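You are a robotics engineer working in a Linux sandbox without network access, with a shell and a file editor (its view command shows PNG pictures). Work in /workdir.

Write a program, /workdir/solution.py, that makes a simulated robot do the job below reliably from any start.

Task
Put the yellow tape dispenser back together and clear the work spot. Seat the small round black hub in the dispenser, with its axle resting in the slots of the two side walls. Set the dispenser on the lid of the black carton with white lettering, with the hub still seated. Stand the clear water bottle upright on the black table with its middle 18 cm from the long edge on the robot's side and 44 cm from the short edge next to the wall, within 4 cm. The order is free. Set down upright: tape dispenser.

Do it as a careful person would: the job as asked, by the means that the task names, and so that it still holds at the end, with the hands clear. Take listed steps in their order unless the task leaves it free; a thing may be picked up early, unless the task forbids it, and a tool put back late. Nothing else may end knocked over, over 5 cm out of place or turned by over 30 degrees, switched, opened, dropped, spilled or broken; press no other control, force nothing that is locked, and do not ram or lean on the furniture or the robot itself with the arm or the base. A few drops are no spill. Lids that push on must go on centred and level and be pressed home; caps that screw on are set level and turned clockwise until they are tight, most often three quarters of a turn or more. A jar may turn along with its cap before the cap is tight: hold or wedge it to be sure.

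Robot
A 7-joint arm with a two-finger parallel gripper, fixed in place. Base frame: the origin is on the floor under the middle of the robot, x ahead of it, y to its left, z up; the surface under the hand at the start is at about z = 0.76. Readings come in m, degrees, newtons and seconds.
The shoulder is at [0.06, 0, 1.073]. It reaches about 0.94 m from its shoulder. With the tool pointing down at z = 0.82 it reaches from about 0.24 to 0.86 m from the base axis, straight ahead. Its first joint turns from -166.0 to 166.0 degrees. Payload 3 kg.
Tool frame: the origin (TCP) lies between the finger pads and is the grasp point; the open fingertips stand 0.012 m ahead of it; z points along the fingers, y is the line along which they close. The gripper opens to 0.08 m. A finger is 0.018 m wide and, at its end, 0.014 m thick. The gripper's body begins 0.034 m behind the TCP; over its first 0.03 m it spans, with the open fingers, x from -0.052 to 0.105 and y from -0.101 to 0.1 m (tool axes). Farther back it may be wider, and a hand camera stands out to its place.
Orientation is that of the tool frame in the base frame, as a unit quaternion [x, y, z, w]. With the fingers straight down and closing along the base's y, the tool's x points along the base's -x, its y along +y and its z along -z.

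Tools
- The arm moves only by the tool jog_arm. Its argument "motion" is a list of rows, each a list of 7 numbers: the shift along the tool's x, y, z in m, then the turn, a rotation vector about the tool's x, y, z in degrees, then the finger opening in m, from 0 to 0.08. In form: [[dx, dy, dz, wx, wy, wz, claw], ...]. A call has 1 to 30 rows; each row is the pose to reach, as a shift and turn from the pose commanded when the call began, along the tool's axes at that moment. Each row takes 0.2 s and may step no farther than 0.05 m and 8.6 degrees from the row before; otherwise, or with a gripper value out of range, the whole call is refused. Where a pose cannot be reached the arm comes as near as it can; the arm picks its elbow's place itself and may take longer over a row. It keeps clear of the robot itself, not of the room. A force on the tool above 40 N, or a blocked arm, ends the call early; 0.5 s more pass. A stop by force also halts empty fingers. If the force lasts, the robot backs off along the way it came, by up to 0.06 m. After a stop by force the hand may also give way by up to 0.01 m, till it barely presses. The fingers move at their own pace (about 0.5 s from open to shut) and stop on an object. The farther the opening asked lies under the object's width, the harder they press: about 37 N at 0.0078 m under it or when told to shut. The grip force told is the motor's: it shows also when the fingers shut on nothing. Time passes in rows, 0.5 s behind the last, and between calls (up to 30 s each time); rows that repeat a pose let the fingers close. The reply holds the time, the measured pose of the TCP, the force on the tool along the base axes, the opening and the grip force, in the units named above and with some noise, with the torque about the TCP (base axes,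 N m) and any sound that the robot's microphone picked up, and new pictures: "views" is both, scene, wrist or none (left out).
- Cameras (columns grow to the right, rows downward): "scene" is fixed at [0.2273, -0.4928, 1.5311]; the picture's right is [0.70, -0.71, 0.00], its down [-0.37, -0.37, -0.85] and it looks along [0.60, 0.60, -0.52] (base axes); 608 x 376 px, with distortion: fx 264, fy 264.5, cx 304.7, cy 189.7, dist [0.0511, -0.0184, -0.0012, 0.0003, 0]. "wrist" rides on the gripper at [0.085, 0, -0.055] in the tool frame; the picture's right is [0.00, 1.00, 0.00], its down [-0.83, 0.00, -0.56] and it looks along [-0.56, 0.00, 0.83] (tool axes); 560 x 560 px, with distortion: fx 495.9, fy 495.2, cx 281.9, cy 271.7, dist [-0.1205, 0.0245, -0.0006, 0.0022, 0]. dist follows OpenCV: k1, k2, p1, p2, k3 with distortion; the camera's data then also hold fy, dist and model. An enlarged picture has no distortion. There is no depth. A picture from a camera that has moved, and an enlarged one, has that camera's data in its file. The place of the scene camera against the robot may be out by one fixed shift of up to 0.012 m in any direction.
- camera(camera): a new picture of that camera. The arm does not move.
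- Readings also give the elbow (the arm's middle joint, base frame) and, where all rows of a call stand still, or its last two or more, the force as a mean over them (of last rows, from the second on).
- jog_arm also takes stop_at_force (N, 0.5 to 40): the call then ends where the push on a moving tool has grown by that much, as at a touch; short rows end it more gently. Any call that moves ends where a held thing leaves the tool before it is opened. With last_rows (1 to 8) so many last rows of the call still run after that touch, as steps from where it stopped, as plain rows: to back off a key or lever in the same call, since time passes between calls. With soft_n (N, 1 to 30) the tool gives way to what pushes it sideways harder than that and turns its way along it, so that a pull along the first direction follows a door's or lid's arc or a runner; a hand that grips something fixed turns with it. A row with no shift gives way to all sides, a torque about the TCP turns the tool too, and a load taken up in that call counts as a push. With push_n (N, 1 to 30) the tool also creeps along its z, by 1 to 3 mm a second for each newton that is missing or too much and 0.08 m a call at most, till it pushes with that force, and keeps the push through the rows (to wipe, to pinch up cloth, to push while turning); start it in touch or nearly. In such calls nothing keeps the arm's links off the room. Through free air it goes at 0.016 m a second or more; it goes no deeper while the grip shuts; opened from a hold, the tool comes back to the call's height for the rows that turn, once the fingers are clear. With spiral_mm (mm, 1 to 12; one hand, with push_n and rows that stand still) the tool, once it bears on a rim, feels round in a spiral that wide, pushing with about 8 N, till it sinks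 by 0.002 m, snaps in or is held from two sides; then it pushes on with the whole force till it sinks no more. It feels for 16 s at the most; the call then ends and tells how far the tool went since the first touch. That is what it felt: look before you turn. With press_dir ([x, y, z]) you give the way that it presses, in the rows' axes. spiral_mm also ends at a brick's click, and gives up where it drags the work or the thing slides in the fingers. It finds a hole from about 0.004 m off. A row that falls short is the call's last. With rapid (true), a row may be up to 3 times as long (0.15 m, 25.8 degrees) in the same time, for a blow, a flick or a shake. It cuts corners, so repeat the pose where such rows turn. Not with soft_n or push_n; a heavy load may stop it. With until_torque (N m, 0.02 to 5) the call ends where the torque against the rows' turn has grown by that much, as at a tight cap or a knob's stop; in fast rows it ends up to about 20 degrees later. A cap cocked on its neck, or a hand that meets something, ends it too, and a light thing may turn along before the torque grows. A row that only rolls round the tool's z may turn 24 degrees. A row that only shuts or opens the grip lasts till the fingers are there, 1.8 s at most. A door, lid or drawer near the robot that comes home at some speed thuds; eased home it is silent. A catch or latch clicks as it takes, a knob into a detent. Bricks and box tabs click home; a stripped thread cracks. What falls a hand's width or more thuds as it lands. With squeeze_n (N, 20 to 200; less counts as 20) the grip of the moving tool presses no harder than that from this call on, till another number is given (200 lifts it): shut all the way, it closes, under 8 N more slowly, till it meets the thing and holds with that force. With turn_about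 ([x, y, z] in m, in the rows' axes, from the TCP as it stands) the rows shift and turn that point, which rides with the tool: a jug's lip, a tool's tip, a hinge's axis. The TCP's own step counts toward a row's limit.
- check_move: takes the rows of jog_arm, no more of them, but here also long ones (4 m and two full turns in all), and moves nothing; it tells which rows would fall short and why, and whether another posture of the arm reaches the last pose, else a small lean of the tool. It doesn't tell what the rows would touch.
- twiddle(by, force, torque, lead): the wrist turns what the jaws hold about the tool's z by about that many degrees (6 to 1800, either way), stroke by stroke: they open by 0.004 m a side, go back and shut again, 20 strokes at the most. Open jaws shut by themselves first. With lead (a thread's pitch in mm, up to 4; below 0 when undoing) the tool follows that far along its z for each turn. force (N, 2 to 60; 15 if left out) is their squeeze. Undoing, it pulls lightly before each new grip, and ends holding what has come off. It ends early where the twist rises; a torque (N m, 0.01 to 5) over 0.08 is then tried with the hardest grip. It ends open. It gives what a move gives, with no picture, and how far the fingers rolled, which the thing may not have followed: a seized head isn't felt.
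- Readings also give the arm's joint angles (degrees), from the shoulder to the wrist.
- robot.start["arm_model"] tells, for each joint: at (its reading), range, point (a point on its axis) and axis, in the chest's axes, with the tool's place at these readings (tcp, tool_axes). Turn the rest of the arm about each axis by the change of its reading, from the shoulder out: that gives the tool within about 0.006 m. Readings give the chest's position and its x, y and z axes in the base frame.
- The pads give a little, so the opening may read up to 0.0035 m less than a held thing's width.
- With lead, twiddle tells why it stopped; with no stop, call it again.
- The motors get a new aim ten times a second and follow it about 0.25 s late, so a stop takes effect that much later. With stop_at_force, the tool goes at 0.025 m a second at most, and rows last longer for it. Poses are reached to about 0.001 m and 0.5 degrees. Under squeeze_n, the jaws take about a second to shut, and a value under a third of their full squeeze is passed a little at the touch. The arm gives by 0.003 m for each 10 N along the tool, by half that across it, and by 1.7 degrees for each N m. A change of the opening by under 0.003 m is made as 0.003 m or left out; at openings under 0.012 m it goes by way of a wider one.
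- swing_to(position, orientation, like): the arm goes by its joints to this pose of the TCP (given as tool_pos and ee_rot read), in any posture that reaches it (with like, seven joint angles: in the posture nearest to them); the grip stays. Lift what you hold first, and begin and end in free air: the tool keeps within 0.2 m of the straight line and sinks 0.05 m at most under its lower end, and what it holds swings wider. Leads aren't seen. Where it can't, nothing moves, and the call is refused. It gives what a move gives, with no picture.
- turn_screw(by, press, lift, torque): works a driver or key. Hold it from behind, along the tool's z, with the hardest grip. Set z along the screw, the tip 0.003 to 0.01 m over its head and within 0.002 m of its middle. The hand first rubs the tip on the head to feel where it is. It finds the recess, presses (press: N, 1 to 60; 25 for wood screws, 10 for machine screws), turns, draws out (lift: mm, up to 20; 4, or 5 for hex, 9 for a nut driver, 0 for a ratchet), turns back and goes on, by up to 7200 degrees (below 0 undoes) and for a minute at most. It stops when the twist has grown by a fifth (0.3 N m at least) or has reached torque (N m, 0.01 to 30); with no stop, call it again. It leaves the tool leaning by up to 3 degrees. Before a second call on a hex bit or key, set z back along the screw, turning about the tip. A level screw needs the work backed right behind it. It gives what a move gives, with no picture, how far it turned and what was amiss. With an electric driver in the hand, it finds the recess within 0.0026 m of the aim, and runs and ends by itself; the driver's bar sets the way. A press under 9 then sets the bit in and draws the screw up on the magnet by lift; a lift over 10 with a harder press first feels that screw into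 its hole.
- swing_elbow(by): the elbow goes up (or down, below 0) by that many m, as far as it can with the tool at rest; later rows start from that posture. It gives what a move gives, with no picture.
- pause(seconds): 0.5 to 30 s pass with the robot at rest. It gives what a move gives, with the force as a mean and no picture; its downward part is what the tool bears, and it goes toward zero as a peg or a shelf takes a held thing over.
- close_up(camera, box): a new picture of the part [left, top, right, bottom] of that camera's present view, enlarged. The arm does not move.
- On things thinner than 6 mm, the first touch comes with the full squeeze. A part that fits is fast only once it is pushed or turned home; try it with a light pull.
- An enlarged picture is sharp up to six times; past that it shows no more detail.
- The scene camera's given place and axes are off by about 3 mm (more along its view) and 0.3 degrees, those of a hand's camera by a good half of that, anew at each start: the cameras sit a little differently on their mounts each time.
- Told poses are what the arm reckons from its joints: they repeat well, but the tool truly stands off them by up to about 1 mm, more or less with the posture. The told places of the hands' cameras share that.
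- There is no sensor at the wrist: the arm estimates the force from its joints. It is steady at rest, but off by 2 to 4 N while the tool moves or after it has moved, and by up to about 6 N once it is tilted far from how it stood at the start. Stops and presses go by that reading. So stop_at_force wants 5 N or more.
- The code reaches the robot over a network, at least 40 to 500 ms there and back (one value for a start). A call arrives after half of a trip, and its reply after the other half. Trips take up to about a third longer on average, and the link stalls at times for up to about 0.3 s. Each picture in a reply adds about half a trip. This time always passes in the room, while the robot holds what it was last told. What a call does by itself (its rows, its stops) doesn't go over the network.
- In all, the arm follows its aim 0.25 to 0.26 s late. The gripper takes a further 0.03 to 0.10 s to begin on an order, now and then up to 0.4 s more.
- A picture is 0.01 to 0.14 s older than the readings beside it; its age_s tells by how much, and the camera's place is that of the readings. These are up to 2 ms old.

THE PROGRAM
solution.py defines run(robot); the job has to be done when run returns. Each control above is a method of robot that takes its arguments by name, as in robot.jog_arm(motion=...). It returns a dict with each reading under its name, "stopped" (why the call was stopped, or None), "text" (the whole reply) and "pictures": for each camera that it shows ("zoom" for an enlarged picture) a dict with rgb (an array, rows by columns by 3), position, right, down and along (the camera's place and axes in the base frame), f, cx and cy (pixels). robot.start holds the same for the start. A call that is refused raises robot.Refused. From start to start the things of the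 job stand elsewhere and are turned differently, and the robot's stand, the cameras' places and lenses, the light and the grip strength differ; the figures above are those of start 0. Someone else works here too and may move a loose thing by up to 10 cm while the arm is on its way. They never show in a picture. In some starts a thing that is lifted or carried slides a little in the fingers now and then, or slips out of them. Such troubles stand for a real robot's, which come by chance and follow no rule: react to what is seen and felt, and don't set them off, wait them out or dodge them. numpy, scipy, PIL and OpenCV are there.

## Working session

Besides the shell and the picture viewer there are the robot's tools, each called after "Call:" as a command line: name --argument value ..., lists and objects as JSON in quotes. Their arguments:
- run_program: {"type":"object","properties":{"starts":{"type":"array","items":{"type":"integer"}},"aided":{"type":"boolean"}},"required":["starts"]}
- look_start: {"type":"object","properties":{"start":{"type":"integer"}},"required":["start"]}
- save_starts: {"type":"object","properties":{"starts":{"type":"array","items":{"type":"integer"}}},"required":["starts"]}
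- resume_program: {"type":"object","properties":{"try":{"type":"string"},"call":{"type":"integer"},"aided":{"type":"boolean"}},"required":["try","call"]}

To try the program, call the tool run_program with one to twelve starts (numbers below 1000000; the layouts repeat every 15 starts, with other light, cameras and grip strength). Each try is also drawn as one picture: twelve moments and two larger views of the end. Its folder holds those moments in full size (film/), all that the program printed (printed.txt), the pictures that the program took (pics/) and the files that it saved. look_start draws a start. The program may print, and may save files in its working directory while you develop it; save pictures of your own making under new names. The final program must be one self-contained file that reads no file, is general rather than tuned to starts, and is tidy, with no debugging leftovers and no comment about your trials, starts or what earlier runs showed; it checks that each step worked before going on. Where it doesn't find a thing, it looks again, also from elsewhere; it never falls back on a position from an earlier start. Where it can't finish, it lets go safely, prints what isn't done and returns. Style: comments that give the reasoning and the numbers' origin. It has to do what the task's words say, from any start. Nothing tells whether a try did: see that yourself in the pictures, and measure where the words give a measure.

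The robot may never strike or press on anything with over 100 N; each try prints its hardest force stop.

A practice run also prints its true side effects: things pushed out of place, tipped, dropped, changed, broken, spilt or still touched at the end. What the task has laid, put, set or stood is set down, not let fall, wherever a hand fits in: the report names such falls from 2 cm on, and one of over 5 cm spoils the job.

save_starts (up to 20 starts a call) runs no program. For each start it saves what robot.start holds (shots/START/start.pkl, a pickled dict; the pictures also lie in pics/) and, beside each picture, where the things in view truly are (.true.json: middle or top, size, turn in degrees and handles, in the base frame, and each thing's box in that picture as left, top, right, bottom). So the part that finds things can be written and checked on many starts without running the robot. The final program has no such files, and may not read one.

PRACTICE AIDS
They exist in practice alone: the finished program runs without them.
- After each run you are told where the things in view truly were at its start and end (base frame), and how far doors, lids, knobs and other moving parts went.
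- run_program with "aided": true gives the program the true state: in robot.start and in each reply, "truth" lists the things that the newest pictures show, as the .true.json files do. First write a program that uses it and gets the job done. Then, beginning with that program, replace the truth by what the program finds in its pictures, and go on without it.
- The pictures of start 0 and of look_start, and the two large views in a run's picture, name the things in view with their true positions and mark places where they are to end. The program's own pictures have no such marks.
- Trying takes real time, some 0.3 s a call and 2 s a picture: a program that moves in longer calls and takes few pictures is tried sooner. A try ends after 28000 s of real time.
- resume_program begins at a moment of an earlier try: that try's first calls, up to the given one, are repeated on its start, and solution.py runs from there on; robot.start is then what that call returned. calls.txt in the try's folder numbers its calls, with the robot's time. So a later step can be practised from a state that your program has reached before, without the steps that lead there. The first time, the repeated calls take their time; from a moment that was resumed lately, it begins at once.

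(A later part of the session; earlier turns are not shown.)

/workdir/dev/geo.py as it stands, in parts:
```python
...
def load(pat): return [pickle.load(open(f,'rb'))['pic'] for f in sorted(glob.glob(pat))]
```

View /workdir/v/m.png

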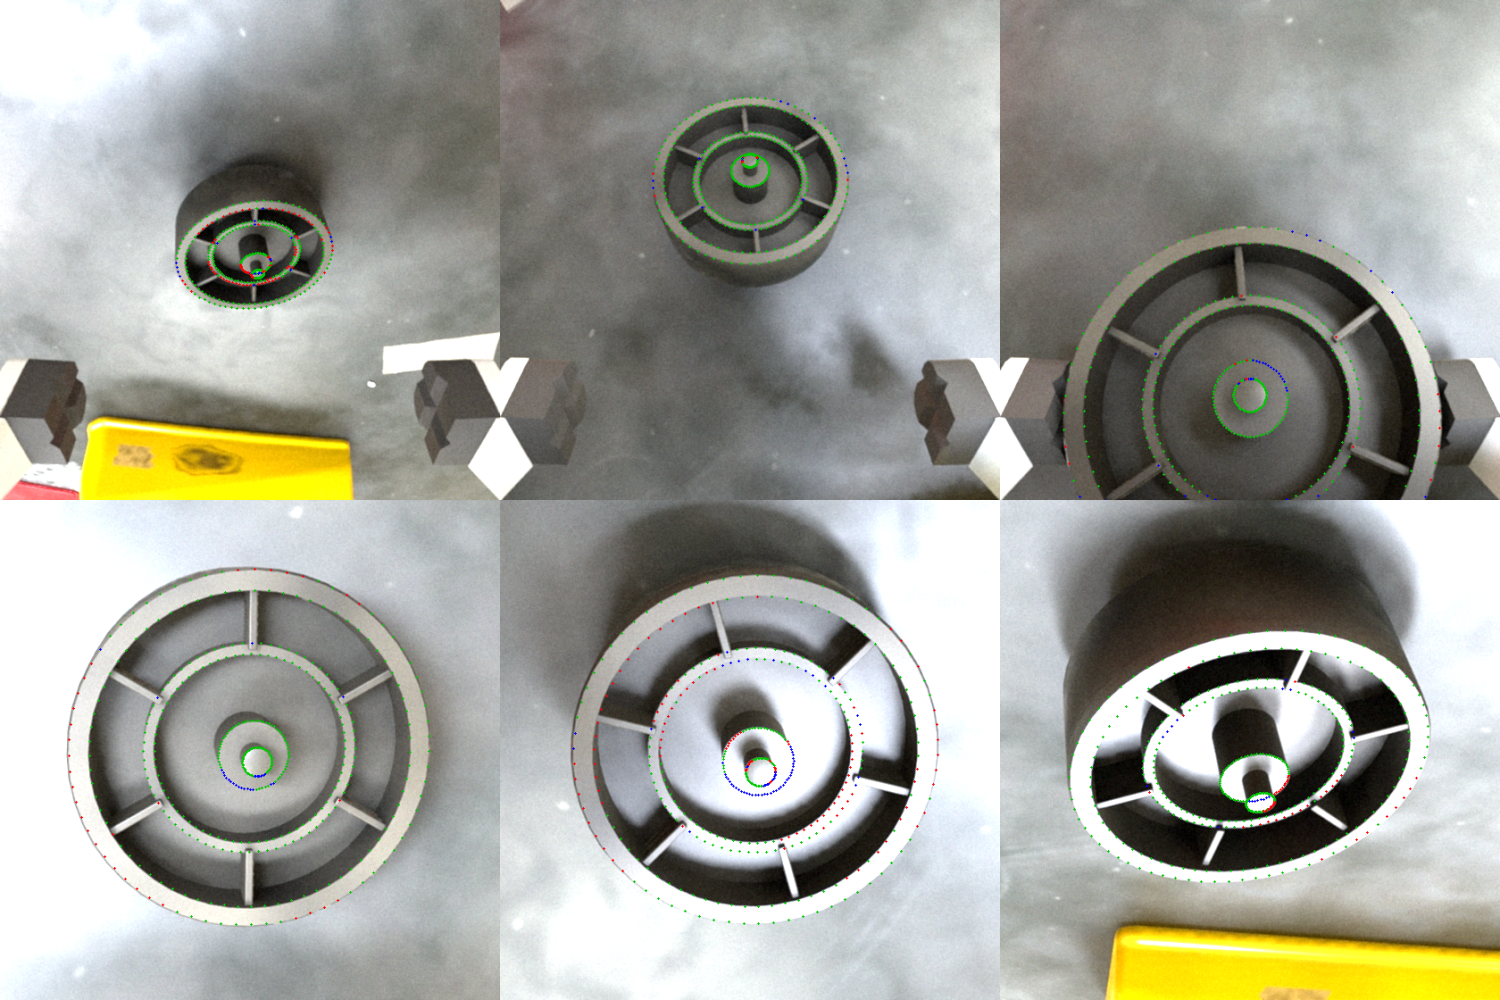

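```bash
cd /workdir && ls && ls dev runs && cat dev/base.py dev/kin.py dev/geo.py
```

```text
dev
pics
runs
shots
solution.py
start0
v
dev:
base.py
ex1.py
fithub.py
fitmodel.py
geo.py
hull.py
kin.py
mont.py
pk.py
t.py
t2.py

runs:
002_start1
003_start0
004_start0
005_start0
006_start0
007_start0
008_start0
009_start0
010_start0
011_start2
012_start0
import numpy as np, cv2, pickle
from scipy.spatial.transform import Rotation as Rot

def unit(v):
    v=np.asarray(v,float); return v/np.linalg.norm(v)
def rot(axis,deg): return Rot.from_rotvec(unit(axis)*np.radians(deg)).as_matrix()
X,Y,Z=np.eye(3)
DOWN=np.diag([-1.,1,-1])
CAM_P=np.array([0.085,0,-0.055]); CAM_A=unit([-0.564,0,0.8258])

class Arm:
    def __init__(s,robot):
        s.r=robot; s.take(robot.start); s.claw=0.08; s.n=0
    def take(s,o):
        s.o=o; s.p=np.array(o['tool_pos']); s.R=Rot.from_quat(o['ee_rot']).as_matrix(); return o
    def go(s,p,R=None,step=0.035,turn=7,claw=None,**kw):
        p=np.array(p,float); R=s.R if R is None else R
        if claw is not None: s.claw=claw
        while True:
            d=s.R.T@(p-s.p); w=np.degrees(Rot.from_matrix(s.R.T@R).as_rotvec())
            n=int(max(1,np.ceil(np.linalg.norm(d)/step),np.ceil(np.linalg.norm(w)/turn)))
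            rows=[[*(d*k/n),*(w*k/n),s.claw] for k in range(1,min(n,30)+1)]
            o=s.take(s.r.jog_arm(motion=[[float(x) for x in r] for r in rows],**kw))
            if n<=30 or o['stopped']: return o
    def shot(s,name,cam='wrist',box=None):
        o=s.r.camera(camera=cam) if box is None else s.r.close_up(camera=cam,box=box)
        pic=list(o['pictures'].values())[0]
        pickle.dump(dict(pic=pic,p=s.p,R=s.R,truth=o.get('truth')),open(f'{s.n:02d}_{name}.pkl','wb')); s.n+=1
        return pic
def view_pose(target,az,tilt,dist):
    """camera looks at target, heading az, tilt from the vertical"""
    R=rot(Z,az)@rot(Y,-(tilt-34.33))@DOWN
    c=np.array(target)-dist*(R@CAM_A)
    return c-R@CAM_P,R


def tool(z,x):
    z=unit(z); x=unit(x-(x@z)*z); return np.c_[x,np.cross(z,x),z]
def swing(a,p,R,q=None):
    if q is None: q,c=best(p,R)
    if q is None: print('no ik',p); return False
    try: a.take(a.r.swing_to(position=[float(x) for x in p],orientation=[float(x) for x in Rot.from_matrix(R).as_quat()],like=[float(x) for x in q]))
    except a.r.Refused as e: print('refused',e); return False
    print('swing',q.round(),a.o['joint angles'],a.o['stopped'])
    return True
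def err(a,p,R): return np.round((a.p-p)*1000,1),np.round(np.degrees(Rot.from_matrix(a.R@R.T).as_rotvec()),2)
def settle(a,p,R,n=3):
    for i in range(n):
        a.go(p,R); e=err(a,p,R); print('  settle',*e)
        if np.abs(e[0]).max()<0.3 and np.abs(e[1]).max()<0.15: break
def truth(a,name):
    for cam in ('wrist','scene'):
        for x in a.r.camera(camera=cam)['truth']:
            if x['name']==name: return x
def rep(a,t,*names):
    o=a.take(a.r.pause(seconds=0.5)); print(t,o['tool_pos'],'F',o['ft_force'],'T',o['ft_torque'],o['finger_gap'],o['grasp_force'],np.round(o['joint angles']),[(x['centre'],x['yaw'],x['tilt']) if x else None for x in (truth(a,n) for n in names)])
def disp_grip(c,U,u,z,lean,roll=0):
    return c+u*U+z*Z, rot(U,roll)@tool(-np.sin(np.radians(lean))*U-np.cos(np.radians(lean))*Z,-U)
import numpy as np
from scipy.spatial.transform import Rotation as Rot
SH=np.array([0.06,0,1.073])
LIM=np.array([[-164.0, 164.0], [-99.0, 99.0], [-164.0, 164.0], [6.0, 174.0], [-164.0, 164.0], [-33.0, 179.0], [-209.0, 119.0]])
UPPER=np.array([0.0825,0,0.316]); FORE=np.array([-0.0825,0,0.384]); HAND=np.array([-0.088,0,0.207])
def turns(axis,deg):
    a=np.radians(deg); c,s=np.cos(a),np.sin(a); R=np.zeros(np.shape(a)+(3,3)); i,j=(axis+1)%3,(axis+2)%3
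    R[...,axis,axis]=1; R[...,i,i]=R[...,j,j]=c; R[...,j,i]=s; R[...,i,j]=-s; return R
def fk(q):
    q=np.asarray(q,float).T
    R3=turns(2,q[0])@turns(1,q[1])@turns(2,q[2]); E=SH+R3@UPPER; R4=R3@turns(1,q[3]); W=E+R4@FORE
    R6=R4@turns(2,q[4])@turns(1,q[5]); return W+R6@HAND,R6@turns(2,q[6]),E,W
def postures(p,R,span=0.714,margin=4):
    j7=np.arange(LIM[6,0]+margin,LIM[6,1]-margin+.1,1.0); R6=R@turns(2,-j7); w=p-R6@HAND-SH; d=np.linalg.norm(w,axis=1)
    a,b=np.linalg.norm(UPPER),np.linalg.norm(FORE); ok=(d<span)&(d>0.2); j7,R6,w,d=j7[ok],R6[ok],w[ok],d[ok]
    j4=np.degrees(np.arccos((d*d-a*a-b*b)/(2*a*b))+np.arctan2(UPPER[0],UPPER[2])-np.arctan2(FORE[0],FORE[2]))
    v4=turns(1,-j4)@UPPER+FORE; v6=np.einsum('nji,nj->ni',R6,w); s=-v6[:,1]/v4[:,0]; ok=np.abs(s)<1
    j7,R6,j4,v4,v6,s=(x[ok] for x in (j7,R6,j4,v4,v6,s)); out=[]
    for j5 in (np.arcsin(s),np.sign(s)*np.pi-np.arcsin(s)):
        j6=np.degrees(np.arctan2(v4[:,0]*np.cos(j5),v4[:,2])-np.arctan2(v6[:,0],v6[:,2])); j6=(j6+90)%360-90; j5=np.degrees(j5)
        R3=R6@turns(1,-j6)@turns(2,-j5)@turns(1,-j4)
        for g in (1,-1):
            out.append(np.c_[np.degrees(np.c_[np.arctan2(g*R3[:,1,2],g*R3[:,0,2]),g*np.arccos(np.clip(R3[:,2,2],-1,1)),np.arctan2(g*R3[:,2,1],-g*R3[:,2,0])]),j4,j5,j6,j7])
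    q=np.vstack(out); return q[((q>LIM[:,0]+margin-.1)&(q<LIM[:,1]-margin+.1)).all(1)]
def strain(q):
    room=np.minimum(q-LIM[:,0],LIM[:,1]-q)
    return (q[:,2]/60)**2+(q[:,4]/90)**2+(np.clip(20-room,0,None)**2).sum(1)/200+np.clip(15-q[:,5],0,None)/25
def best(p,R,**k):
    q=postures(np.asarray(p,float),R,**k)
    if not len(q): return None,np.inf
    c=strain(q); return q[c.argmin()],c.min()
import numpy as np,cv2,pickle,glob
from base import *
def proj(pic,P):
    P=np.asarray(P,float); d=P-pic['position']; z=d@pic['along']; x=d@pic['right']/z; y=d@pic['down']/z
    if pic.get('dist') is not None:
        k1,k2,p1,p2,k3=pic['dist']; r=x*x+y*y; g=1+r*(k1+r*(k2+r*k3))
        x,y=x*g+2*p1*x*y+p2*(r+2*x*x),y*g+p1*(r+2*y*y)+2*p2*x*y
    return np.stack([pic['f']*x+pic['cx'],pic.get('fy',pic['f'])*y+pic['cy']],-1)
def rays(pic,uv):
    uv=np.asarray(uv,float); K=np.array([[pic['f'],0,pic['cx']],[0,pic.get('fy',pic['f']),pic['cy']],[0,0,1]])
    n=cv2.undistortPoints(uv.reshape(-1,1,2),K,np.array(pic['dist'],float) if pic.get('dist') is not None else None).reshape(uv.shape)
    d=n[...,:1]*pic['right']+n[...,1:]*pic['down']+pic['along']; return d/np.linalg.norm(d,axis=-1,keepdims=True)
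def tri(obs):
    A=np.zeros((3,3));b=np.zeros(3)
    for pic,uv in obs:
        d=rays(pic,uv); M=np.eye(3)-np.outer(d,d); A+=M;b+=M@pic['position']
    p=np.linalg.solve(A,b); return p,[np.round(proj(pic,p)-uv,1) for pic,uv in obs]
def load(pat): return [pickle.load(open(f,'rb'))['pic'] for f in sorted(glob.glob(pat))]
```

```bash
cd /workdir && cat dev/fitmodel.py dev/fithub.py dev/t.py dev/mont.py dev/pk.py
```

```text
from geo import *
from mont import mont
from scipy.ndimage import map_coordinates,gaussian_filter
views=[pickle.load(open(f,'rb')) for f in sorted(glob.glob('runs/012_start0/*disp.pkl'))]
views+=[pickle.load(open(f,'rb')) for f in sorted(glob.glob('runs/008_start0/*over.pkl'))]*3
views=[dict(v,g=0) for v in views]
views+=[dict(pickle.load(open(f,'rb')),g=1) for f in sorted(glob.glob('runs/003_start0/*disp.pkl')+glob.glob('runs/005_start0/*disp.pkl')+glob.glob('runs/003_start0/00_hub.pkl'))]
s0=pickle.load(open('shots/0/start.pkl','rb')); views+=[dict(pic=s0['pictures']['wrist'],R=DOWN,g=1)]*3
for v in views:
    f=v['pic']['rgb'].astype(np.float32); v['y']=gaussian_filter(np.clip(np.minimum(f[...,0],f[...,1])-1.2*f[...,2],0,None),0.7)
r=3.0
# skeleton vertices (u, v, z) in mm; every part is the hull of balls of radius r on them
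parts=dict(
 foot=[(-100.5,28,3),(-97,34.5,3),(-90,37.5,3),(96,37.5,3),(100,34,3)],
 body=[(-98,27,8),(-94,33,8),(-88,35.5,8),(95,35.5,8),(99,32,8),(95,27,48),(-95,24,56),(-92,29,56),(57,28,58),(25,27,68)],
 wall=[(-95,25,56),(-91,27,66),(-83,26.5,74),(-70,26,80),(-54,25.5,82.5),(-36,25.5,82),(-15,26,78.5),(5,26.5,74),(25,27,68),(-86,31,56)],
 tower=[(64,27,58),(95,26,50),(83,18,96),(94,18,94)],
 head=[(85,19,96),(98,19,96),(85,19,99),(98,19,99)])
names=list(parts); V0=np.vstack([parts[n] for n in names]).astype(float); idx=np.cumsum([0]+[len(parts[n]) for n in names]); nv=len(V0)
def solids(V):
    out=[]
    for k,n in enumerate(names):
        I=np.arange(idx[k],idx[k+1])
        if n=='wall':
            for s in (1,-1): out.append((np.r_[I,I],np.r_[np.full(len(I),s),np.full(len(I),s*0.0)],s))
        else: out.append((np.r_[I,I],np.r_[np.ones(len(I)),-np.ones(len(I))],0))
    return out
def verts(V,I,S,s):
    P=V[I].copy(); P[:,1]=np.where(S==0,s*18.0,P[:,1]*S); return P*1e-3
def cam(v,x):
    pic=dict(v['pic']); R=v['R']; D=Rot.from_rotvec(R@x[3:6]).as_matrix()
    pic['position']=pic['position']+R@x[:3]
    for k in ('right','down','along'): pic[k]=D@pic[k]
    return pic
def pose(x,g=0): return (rot(Z,np.degrees(x[9])),x[6:9]) if g==0 else (rot(Z,np.degrees(x[12])),np.r_[x[10:12],x[8]])
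def outline(V,C,fw):
    A=np.array([unit(np.cross(fw,[.3,.5,.8]))]); A=np.vstack([A,np.cross(fw,A[0])]); H=[]
    for I,S,s in solids(V):
        P=verts(V,I,S,s); d=P-C; q=(d@A.T)/(d@fw)[:,None]
        h=cv2.convexHull(q.astype(np.float32),returnPoints=False)[:,0]; a,b=h,np.roll(h,-1)
        n=np.cross(d[a],d[b]); n/=np.linalg.norm(n,axis=1,keepdims=True)+1e-12; n*=-np.sign(n@d.mean(0))[:,None]
        H.append((P,a,b,n,I,S,s))
    out=[]
    for k,(P,a,b,n,I,S,s) in enumerate(H):
        m=np.maximum(1,(np.linalg.norm(P[a]-P[b],axis=1)/0.003).round().astype(int)); e=np.repeat(np.arange(len(a)),m); t=np.concatenate([(np.arange(j)+.5)/j for j in m])
        Q=P[a[e]]*(1-t[:,None])+P[b[e]]*t[:,None]; keep=np.ones(len(Q),bool)
        for j,h in enumerate(H):
            if j!=k: keep&=((Q-C)@h[3].T).max(1)>-1e-5
        out.append((k,a[e][keep],b[e][keep],t[keep],n[e][keep]))
    return out
def points(V,o):
    so=solids(V); return np.vstack([(lambda P:P[a]*(1-t[:,None])+P[b]*t[:,None]+r*1e-3*n)(verts(V,*so[k])) for k,a,b,t,n in o])
x=np.r_[np.zeros(6),0.58,-0.27,0.76,np.radians(160),0.795,-0.095,np.radians(81),0,V0.ravel()]
for it,reach in enumerate((16,12,10,8,6,5,4,4,4,4,4,4,4,4,4,4)):
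    V=x[14:].reshape(-1,3); Rm,t=pose(x); obs=[]
    for v in views:
        Rm,t=pose(x,v['g']); pic=cam(v,x); o=outline(V,Rm.T@(pic['position']-t),Rm.T@pic['along']); P=points(V,o)@Rm.T+t; N=np.vstack([q[4] for q in o])@Rm.T
        uv=proj(pic,P); n2=proj(pic,P+1e-3*N)-uv; n2/=np.linalg.norm(n2,axis=1,keepdims=True)
        s=np.arange(-reach-1,reach+1.01,0.5); L=uv[:,None]+s[None,:,None]*n2[:,None]
        pr=map_coordinates(v['y'],[L[...,1],L[...,0]],order=1,mode='nearest'); g=pr[:,:-2]-pr[:,2:]; j=np.clip(g.argmax(1),1,g.shape[1]-2); i=np.arange(len(g))
        a,b,c=g[i,j-1],g[i,j],g[i,j+1]; off=s[j+1]+0.5*np.clip(0.5*(a-c)/np.minimum(a-2*b+c,-1e-6),-1,1)
        ok=(b>8)&(pr[:,-1]<0.4*pr.max(1))&(uv>5).all(1)&(uv<555).all(1)
        obs.append((o,uv+off[:,None]*n2,n2,ok)); v['uv']=uv; v['off']=off; v['ok']=ok
    def res(x):
        V=x[14:].reshape(-1,3); Rm,t=pose(x)
        return np.concatenate([((proj(cam(v,x),points(V,o)@pose(x,v['g'])[0].T+pose(x,v['g'])[1])-m)*n2).sum(1)[ok]+x[13] for v,(o,m,n2,ok) in zip(views,obs)])
    r0=res(x); h=np.r_[np.full(14,1e-5),np.full(3*nv,1e-2)]; J=np.array([(res(x+h[k]*np.eye(len(x))[k])-r0)/h[k] for k in range(len(x))]).T
    w=1/(1+(r0/(reach/4))**2); sig=np.r_[[2e-3]*3,[4e-3]*3,1e-4,1e-4,2e-5,0.02,1e-4,1e-4,0.02,1.0,np.full(3*nv,1.0)]; x0=np.r_[np.zeros(6),0.58,-0.27,0.76,np.radians(160),0.795,-0.095,np.radians(81),0,V0.ravel()]
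    damp=np.r_[np.zeros(14),np.full(3*nv,2.0)]
    x=x+np.linalg.solve(J.T@(J*w[:,None])+np.diag(1/sig**2+damp),-J.T@(w*r0)-(x-x0)/sig**2)
    print(it,len(r0),np.median(np.abs(r0)).round(3),np.percentile(np.abs(r0),90).round(2),(x[:3]*1e3).round(2),np.degrees(x[3:6]).round(3),x[6:9].round(4),np.degrees(x[9]).round(2),x[10:14].round(4))
V=x[14:].reshape(-1,3)
for k,n in enumerate(names): print(n,[tuple(float(a) for a in p) for p in V[idx[k]:idx[k+1]].round(1)])
pickle.dump(x,open('v/fit.pkl','wb'))
ims=[]
for v in [views[i] for i in (24,25,26,33,34,-1)]:
    im=cv2.resize(v['pic']['rgb'][...,::-1],None,fx=2,fy=2)
    for p,o,k in zip(v['uv'],v['off'],v['ok']): cv2.circle(im,(int(p[0]*2+1),int(p[1]*2+1)),2,(0,200,0) if k and abs(o)<0.8 else (0,0,255) if k else (255,0,0),-1)
    ims.append(im[60:1000,90:1030])
mont(ims,'v/m.png',3,600)
from geo import *
from mont import mont
from scipy.ndimage import map_coordinates,gaussian_filter,gaussian_filter1d
views=[pickle.load(open(f,'rb')) for f in sorted(glob.glob('runs/012_start0/*hub.pkl')+glob.glob('runs/008_start0/0[012]*.pkl')*2+glob.glob('runs/003_start0/*hub.pkl'))]
for v in views: v['g']=gaussian_filter(np.log(v['pic']['rgb'].astype(np.float32).mean(2)+8),1.0)
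def cam(v,x):
    pic=dict(v['pic']); R=v['R']; D=Rot.from_rotvec(R@x[3:6]).as_matrix(); pic['position']=pic['position']+R@x[:3]
    for k in ('right','down','along'): pic[k]=D@pic[k]
    return pic
C0=np.array([(37.5,13),(33,13),(22,12),(20,12),(7,15),(3,21.5)])*1e-3
t=np.linspace(0,2*np.pi,72,endpoint=False); E=np.c_[np.cos(t),np.sin(t),0*t]
def pts(x,dr=0):
    R=Rot.from_rotvec([x[9],x[10],0]).as_matrix(); return np.vstack([(E*(r+dr)+h*Z)@R.T+x[6:9] for r,h in x[11:].reshape(-1,2)])
x0=np.r_[-0.003,0,0.002,0,0,0,0.565,-0.065,0.7812,np.radians(13)*np.cross(Z,rot(Z,30)@X)[:2],C0.ravel()]; x=x0.copy()
for reach in (1.5,1.2,1,0.8,0.7,0.6,0.6,0.6):
    obs=[]
    for v in views:
        pic=cam(v,x); uv=proj(pic,pts(x)); tg=np.roll(uv.reshape(-1,72,2),-1,1)-np.roll(uv.reshape(-1,72,2),1,1); n=tg.reshape(-1,2)[:,::-1]*[1,-1]; n/=np.linalg.norm(n,axis=1,keepdims=True)
        sc=pic['f']/np.linalg.norm(pic['position']-x[6:9])*1e-3
        s=np.arange(-reach*sc-1,reach*sc+1.01,0.5); L=uv[:,None]+s[None,:,None]*n[:,None]
        pr=map_coordinates(v['g'],[L[...,1],L[...,0]],order=1,mode='nearest'); g=np.abs(pr[:,:-2]-pr[:,2:]); j0=g.argmax(1); j=np.clip(j0,1,g.shape[1]-2); i=np.arange(len(g))
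        a,b,c=g[i,j-1],g[i,j],g[i,j+1]; off=s[j+1]+0.5*np.clip(0.5*(a-c)/np.minimum(a-2*b+c,-1e-6),-1,1)
        ok=(b>0.025)&(j==j0)&(uv>5).all(1)&(uv<555).all(1); obs.append((uv+off[:,None]*n,n,ok,sc)); v.update(uv=uv,off=off/sc,ok=ok)
    res=lambda x:np.concatenate([((proj(cam(v,x),pts(x))-m)*n).sum(1)[ok]/sc for v,(m,n,ok,sc) in zip(views,obs)])/0.3
    r0=res(x); J=np.array([(res(x+1e-6*np.eye(len(x))[k])-r0)/1e-6 for k in range(len(x))]).T; w=1/(1+r0**2)
    sig=np.r_[[3e-3]*3,[4e-3]*3,1e-3,1e-3,1e-5,.1,.1,[2e-3]*12]
    x=x+np.linalg.solve(J.T@(J*w[:,None])+np.diag(1/sig**2),-J.T@(w*r0)-(x-x0)/sig**2)
    print(len(r0),np.median(abs(r0))*.3,(x[:3]*1e3).round(2),np.degrees(x[3:6]).round(3),x[6:9].round(4),np.degrees(np.hypot(*x[9:11])).round(2),np.degrees(np.arctan2(-x[9],x[10])).round(1))
print((x[11:].reshape(-1,2)*1e3).round(2))
ims=[]
for v in [views[i] for i in (0,5,8,10,14,18)]:
    im=cv2.convertScaleAbs(v['pic']['rgb'][...,::-1],alpha=1.8)
    for p,o,k in zip(v['uv'],v['off'],v['ok']): cv2.circle(im,(int(p[0]+.5),int(p[1]+.5)),1,(0,200,0) if k and abs(o)<0.3 else (0,0,255) if k else (255,0,0),-1)
    ims.append(im)
mont(ims,'v/m.png',3,500)
from geo import *
from mont import mont
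def ortho(pic,O,A,B,ra,rb,res):
    a=np.arange(ra[0],ra[1],res); b=np.arange(rb[1],rb[0],-res)
    P=O+a[None,:,None]*A+b[:,None,None]*B
    uv=proj(pic,P).astype(np.float32); im=cv2.remap(pic['rgb'][...,::-1].copy(),uv[...,0],uv[...,1],cv2.INTER_CUBIC)
    for k in range(int(np.ceil(ra[0]*50)),int(ra[1]*50)+1):
        x=int((k/50-ra[0])/res); cv2.line(im,(x,0),(x,im.shape[0]),(255,128,0) if k else (0,0,255),1); cv2.putText(im,str(k*20),(x+1,12),0,0.4,(0,255,0))
    for k in range(int(np.ceil(rb[0]*50)),int(rb[1]*50)+1):
        y=int((rb[1]-k/50)/res); cv2.line(im,(0,y),(im.shape[1],y),(255,128,0) if k else (0,0,255),1); cv2.putText(im,str(k*20),(1,y-1),0,0.4,(0,255,0))
    return im
if __name__=='__main__':
    ims=[]
    for f in ('00_hand','02_hand'):
        d=pickle.load(open(f'runs/007_start0/{f}.pkl','rb'))
        print(d['R'].T@(d['pic']['position']-d['p']))
        ims.append(ortho(d['pic'],d['p'],d['R'][:,0],-d['R'][:,2],(-0.08,0.12),(-0.03,0.15),0.0004))
    P=load('runs/005_start0/*.pkl'); c=np.array([0.795,-0.095,0.76]); U=rot(Z,81)@X; V=np.cross(Z,U)
    ims.append(ortho(P[0],c+0.028*V,U,Z,(-0.11,0.11),(-0.01,0.12),0.0003))
    ims.append(ortho(P[0],c+0.021*V,U,Z,(-0.11,0.11),(-0.01,0.12),0.0003))
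    s=pickle.load(open('shots/6/start.pkl','rb'))['pictures']['wrist']
    ims.append(ortho(s,np.array([0.719,0.448,1.034]),X,Y,(-0.17,0.17),(-0.17,0.17),0.00075))
    mont(ims,'v/m.png',2)
import sys,cv2,numpy as np
def mont(ims,out,cols=4,size=None):
    ims=[cv2.imread(i) if isinstance(i,str) else i for i in ims]
    if size: ims=[cv2.resize(i,(size,int(size*i.shape[0]/i.shape[1])),interpolation=cv2.INTER_AREA if size<i.shape[1] else cv2.INTER_CUBIC) for i in ims]
    h=max(i.shape[0] for i in ims); w=max(i.shape[1] for i in ims)
    rows=(len(ims)+cols-1)//cols
    M=np.zeros((rows*h,min(cols,len(ims))*w,3),np.uint8)
    for k,i in enumerate(ims):
        if i.ndim==2: i=cv2.cvtColor(i,cv2.COLOR_GRAY2BGR)
        M[k//cols*h:k//cols*h+i.shape[0],k%cols*w:k%cols*w+i.shape[1]]=i
    cv2.imwrite(out,M)
if __name__=='__main__':
    mont(sys.argv[4:],sys.argv[1],int(sys.argv[2]),int(sys.argv[3]))
import sys,pickle
from mont import mont
mont([pickle.load(open(f,'rb'))['pic']['rgb'][...,::-1].copy() for f in sys.argv[3:]],'v/m.png',int(sys.argv[1]),int(sys.argv[2]))
```

```bash
cd /workdir; ls shots/0 shots/0/pics; python3 dev/mont.py v/m.png 3 608 shots/{0,1,2,3,4,5,6,7,8,9,10,11,12,13,14}/pics/000_scene.png; python3 dev/mont.py v/m2.png 5 380 shots/{0,1,2,3,4,5,6,7,8,9,10,11,12,13,14}/pics/000_wrist.png; python3 - <<'E'
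import json,pickle,numpy as np
for k in range(15):
    s=pickle.load(open(f'shots/{k}/start.pkl','rb'))
    t=json.load(open(f'shots/{k}/pics/000_scene.true.json'))
    if k==0: print(json.dumps(t)[:3000])
    print(k,s['tool_pos'],s['ee_rot'],np.round(s['pictures']['scene']['position'],3),np.round(s['pictures']['scene']['along'],2))
E
```

```text
shots/0:
pics
start.pkl

shots/0/pics:
000_scene.json
000_scene.png
000_scene.true.json
000_wrist.json
000_wrist.png
000_wrist.true.json
{"time_s": 0.0, "things": [{"name": "tape hub", "centre": [0.565, -0.065, 0.781], "size": [0.075, 0.075, 0.043], "yaw": 120.0, "tilt": 13, "foot_top_z": [0.752, 0.81], "box": [272, 290, 296, 314]}, {"name": "tape dispenser", "centre": [0.795, -0.095, 0.811], "size": [0.081, 0.207, 0.102], "yaw": 171.0, "tilt": 0, "foot_top_z": [0.76, 0.861], "box": [311, 233, 363, 294]}, {"name": "water bottle", "centre": [0.722, 0.361, 0.878], "size": [0.061, 0.059, 0.235], "yaw": 38.0, "tilt": 0, "foot_top_z": [0.76, 0.995], "box": [236, 184, 255, 229]}, {"name": "black work table", "top": [0.61, -0.187, 0.76], "size": [1.645, 0.77], "yaw": 90.0}]}
0 [0.466, -0.1665, 1.3309] [0.0, 1.0, 0.0, 0.0] [ 0.227 -0.493  1.531] [ 0.6   0.6  -0.52]
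1 [0.3434, 0.3875, 1.3084] [0.0, 1.0, 0.0, 0.0] [ 0.226 -0.64   1.374] [ 0.48  0.85 -0.23]
2 [0.4512, 0.2258, 1.2514] [0.0, 1.0, 0.0, 0.0] [ 0.397 -0.49   1.372] [-0.27  0.85 -0.46]
3 [0.2172, -0.3139, 1.2955] [0.0, 1.0, 0.0, 0.0] [ 0.057 -0.643  1.371] [ 0.61  0.61 -0.51]
4 [0.3973, 0.1302, 1.2681] [0.0, 1.0, 0.0, 0.0] [ 0.22  -0.491  1.53 ] [ 0.02  0.75 -0.66]
5 [0.4017, 0.2594, 1.3148] [0.0, 1.0, 0.0, 0.0] [ 0.054 -0.491  1.531] [ 0.35  0.77 -0.54]
6 [0.3232, 0.4217, 1.334] [0.0, 1.0, 0.0, -0.001] [ 0.224 -0.49   1.372] [ 0.29  0.85 -0.45]
7 [0.5374, -0.0141, 1.2725] [0.0, 1.0, 0.0, 0.0] [ 0.05  -0.49   1.531] [-0.03  0.85 -0.53]
8 [0.3984, -0.0266, 1.3166] [0.0, 1.0, 0.0, 0.0] [ 0.218 -0.641  1.53 ] [-0.18  0.79 -0.59]
9 [0.3303, 0.3454, 1.2889] [0.0, 1.0, 0.0, 0.0] [ 0.057 -0.492  1.531] [ 0.57  0.64 -0.52]
10 [0.4178, 0.1026, 1.3486] [0.0, 1.0, 0.0, 0.0] [ 0.399 -0.639  1.372] [-0.09  0.91 -0.4 ]
11 [0.5251, -0.1604, 1.3069] [0.0, 1.0, 0.0, 0.001] [ 0.058 -0.643  1.372] [ 0.63  0.61 -0.49]
12 [0.4438, 0.0345, 1.3422] [0.001, 1.0, 0.0, 0.0] [ 0.057 -0.491  1.374] [ 0.58  0.75 -0.31]
13 [0.4752, 0.0614, 1.2979] [0.0, 1.0, 0.0, 0.0] [ 0.048 -0.491  1.53 ] [-0.14  0.75 -0.64]
14 [0.2674, 0.4121, 1.2789] [-0.001, 1.0, -0.001, 0.0] [ 0.23  -0.495  1.373] [ 0.83  0.44 -0.35]
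```

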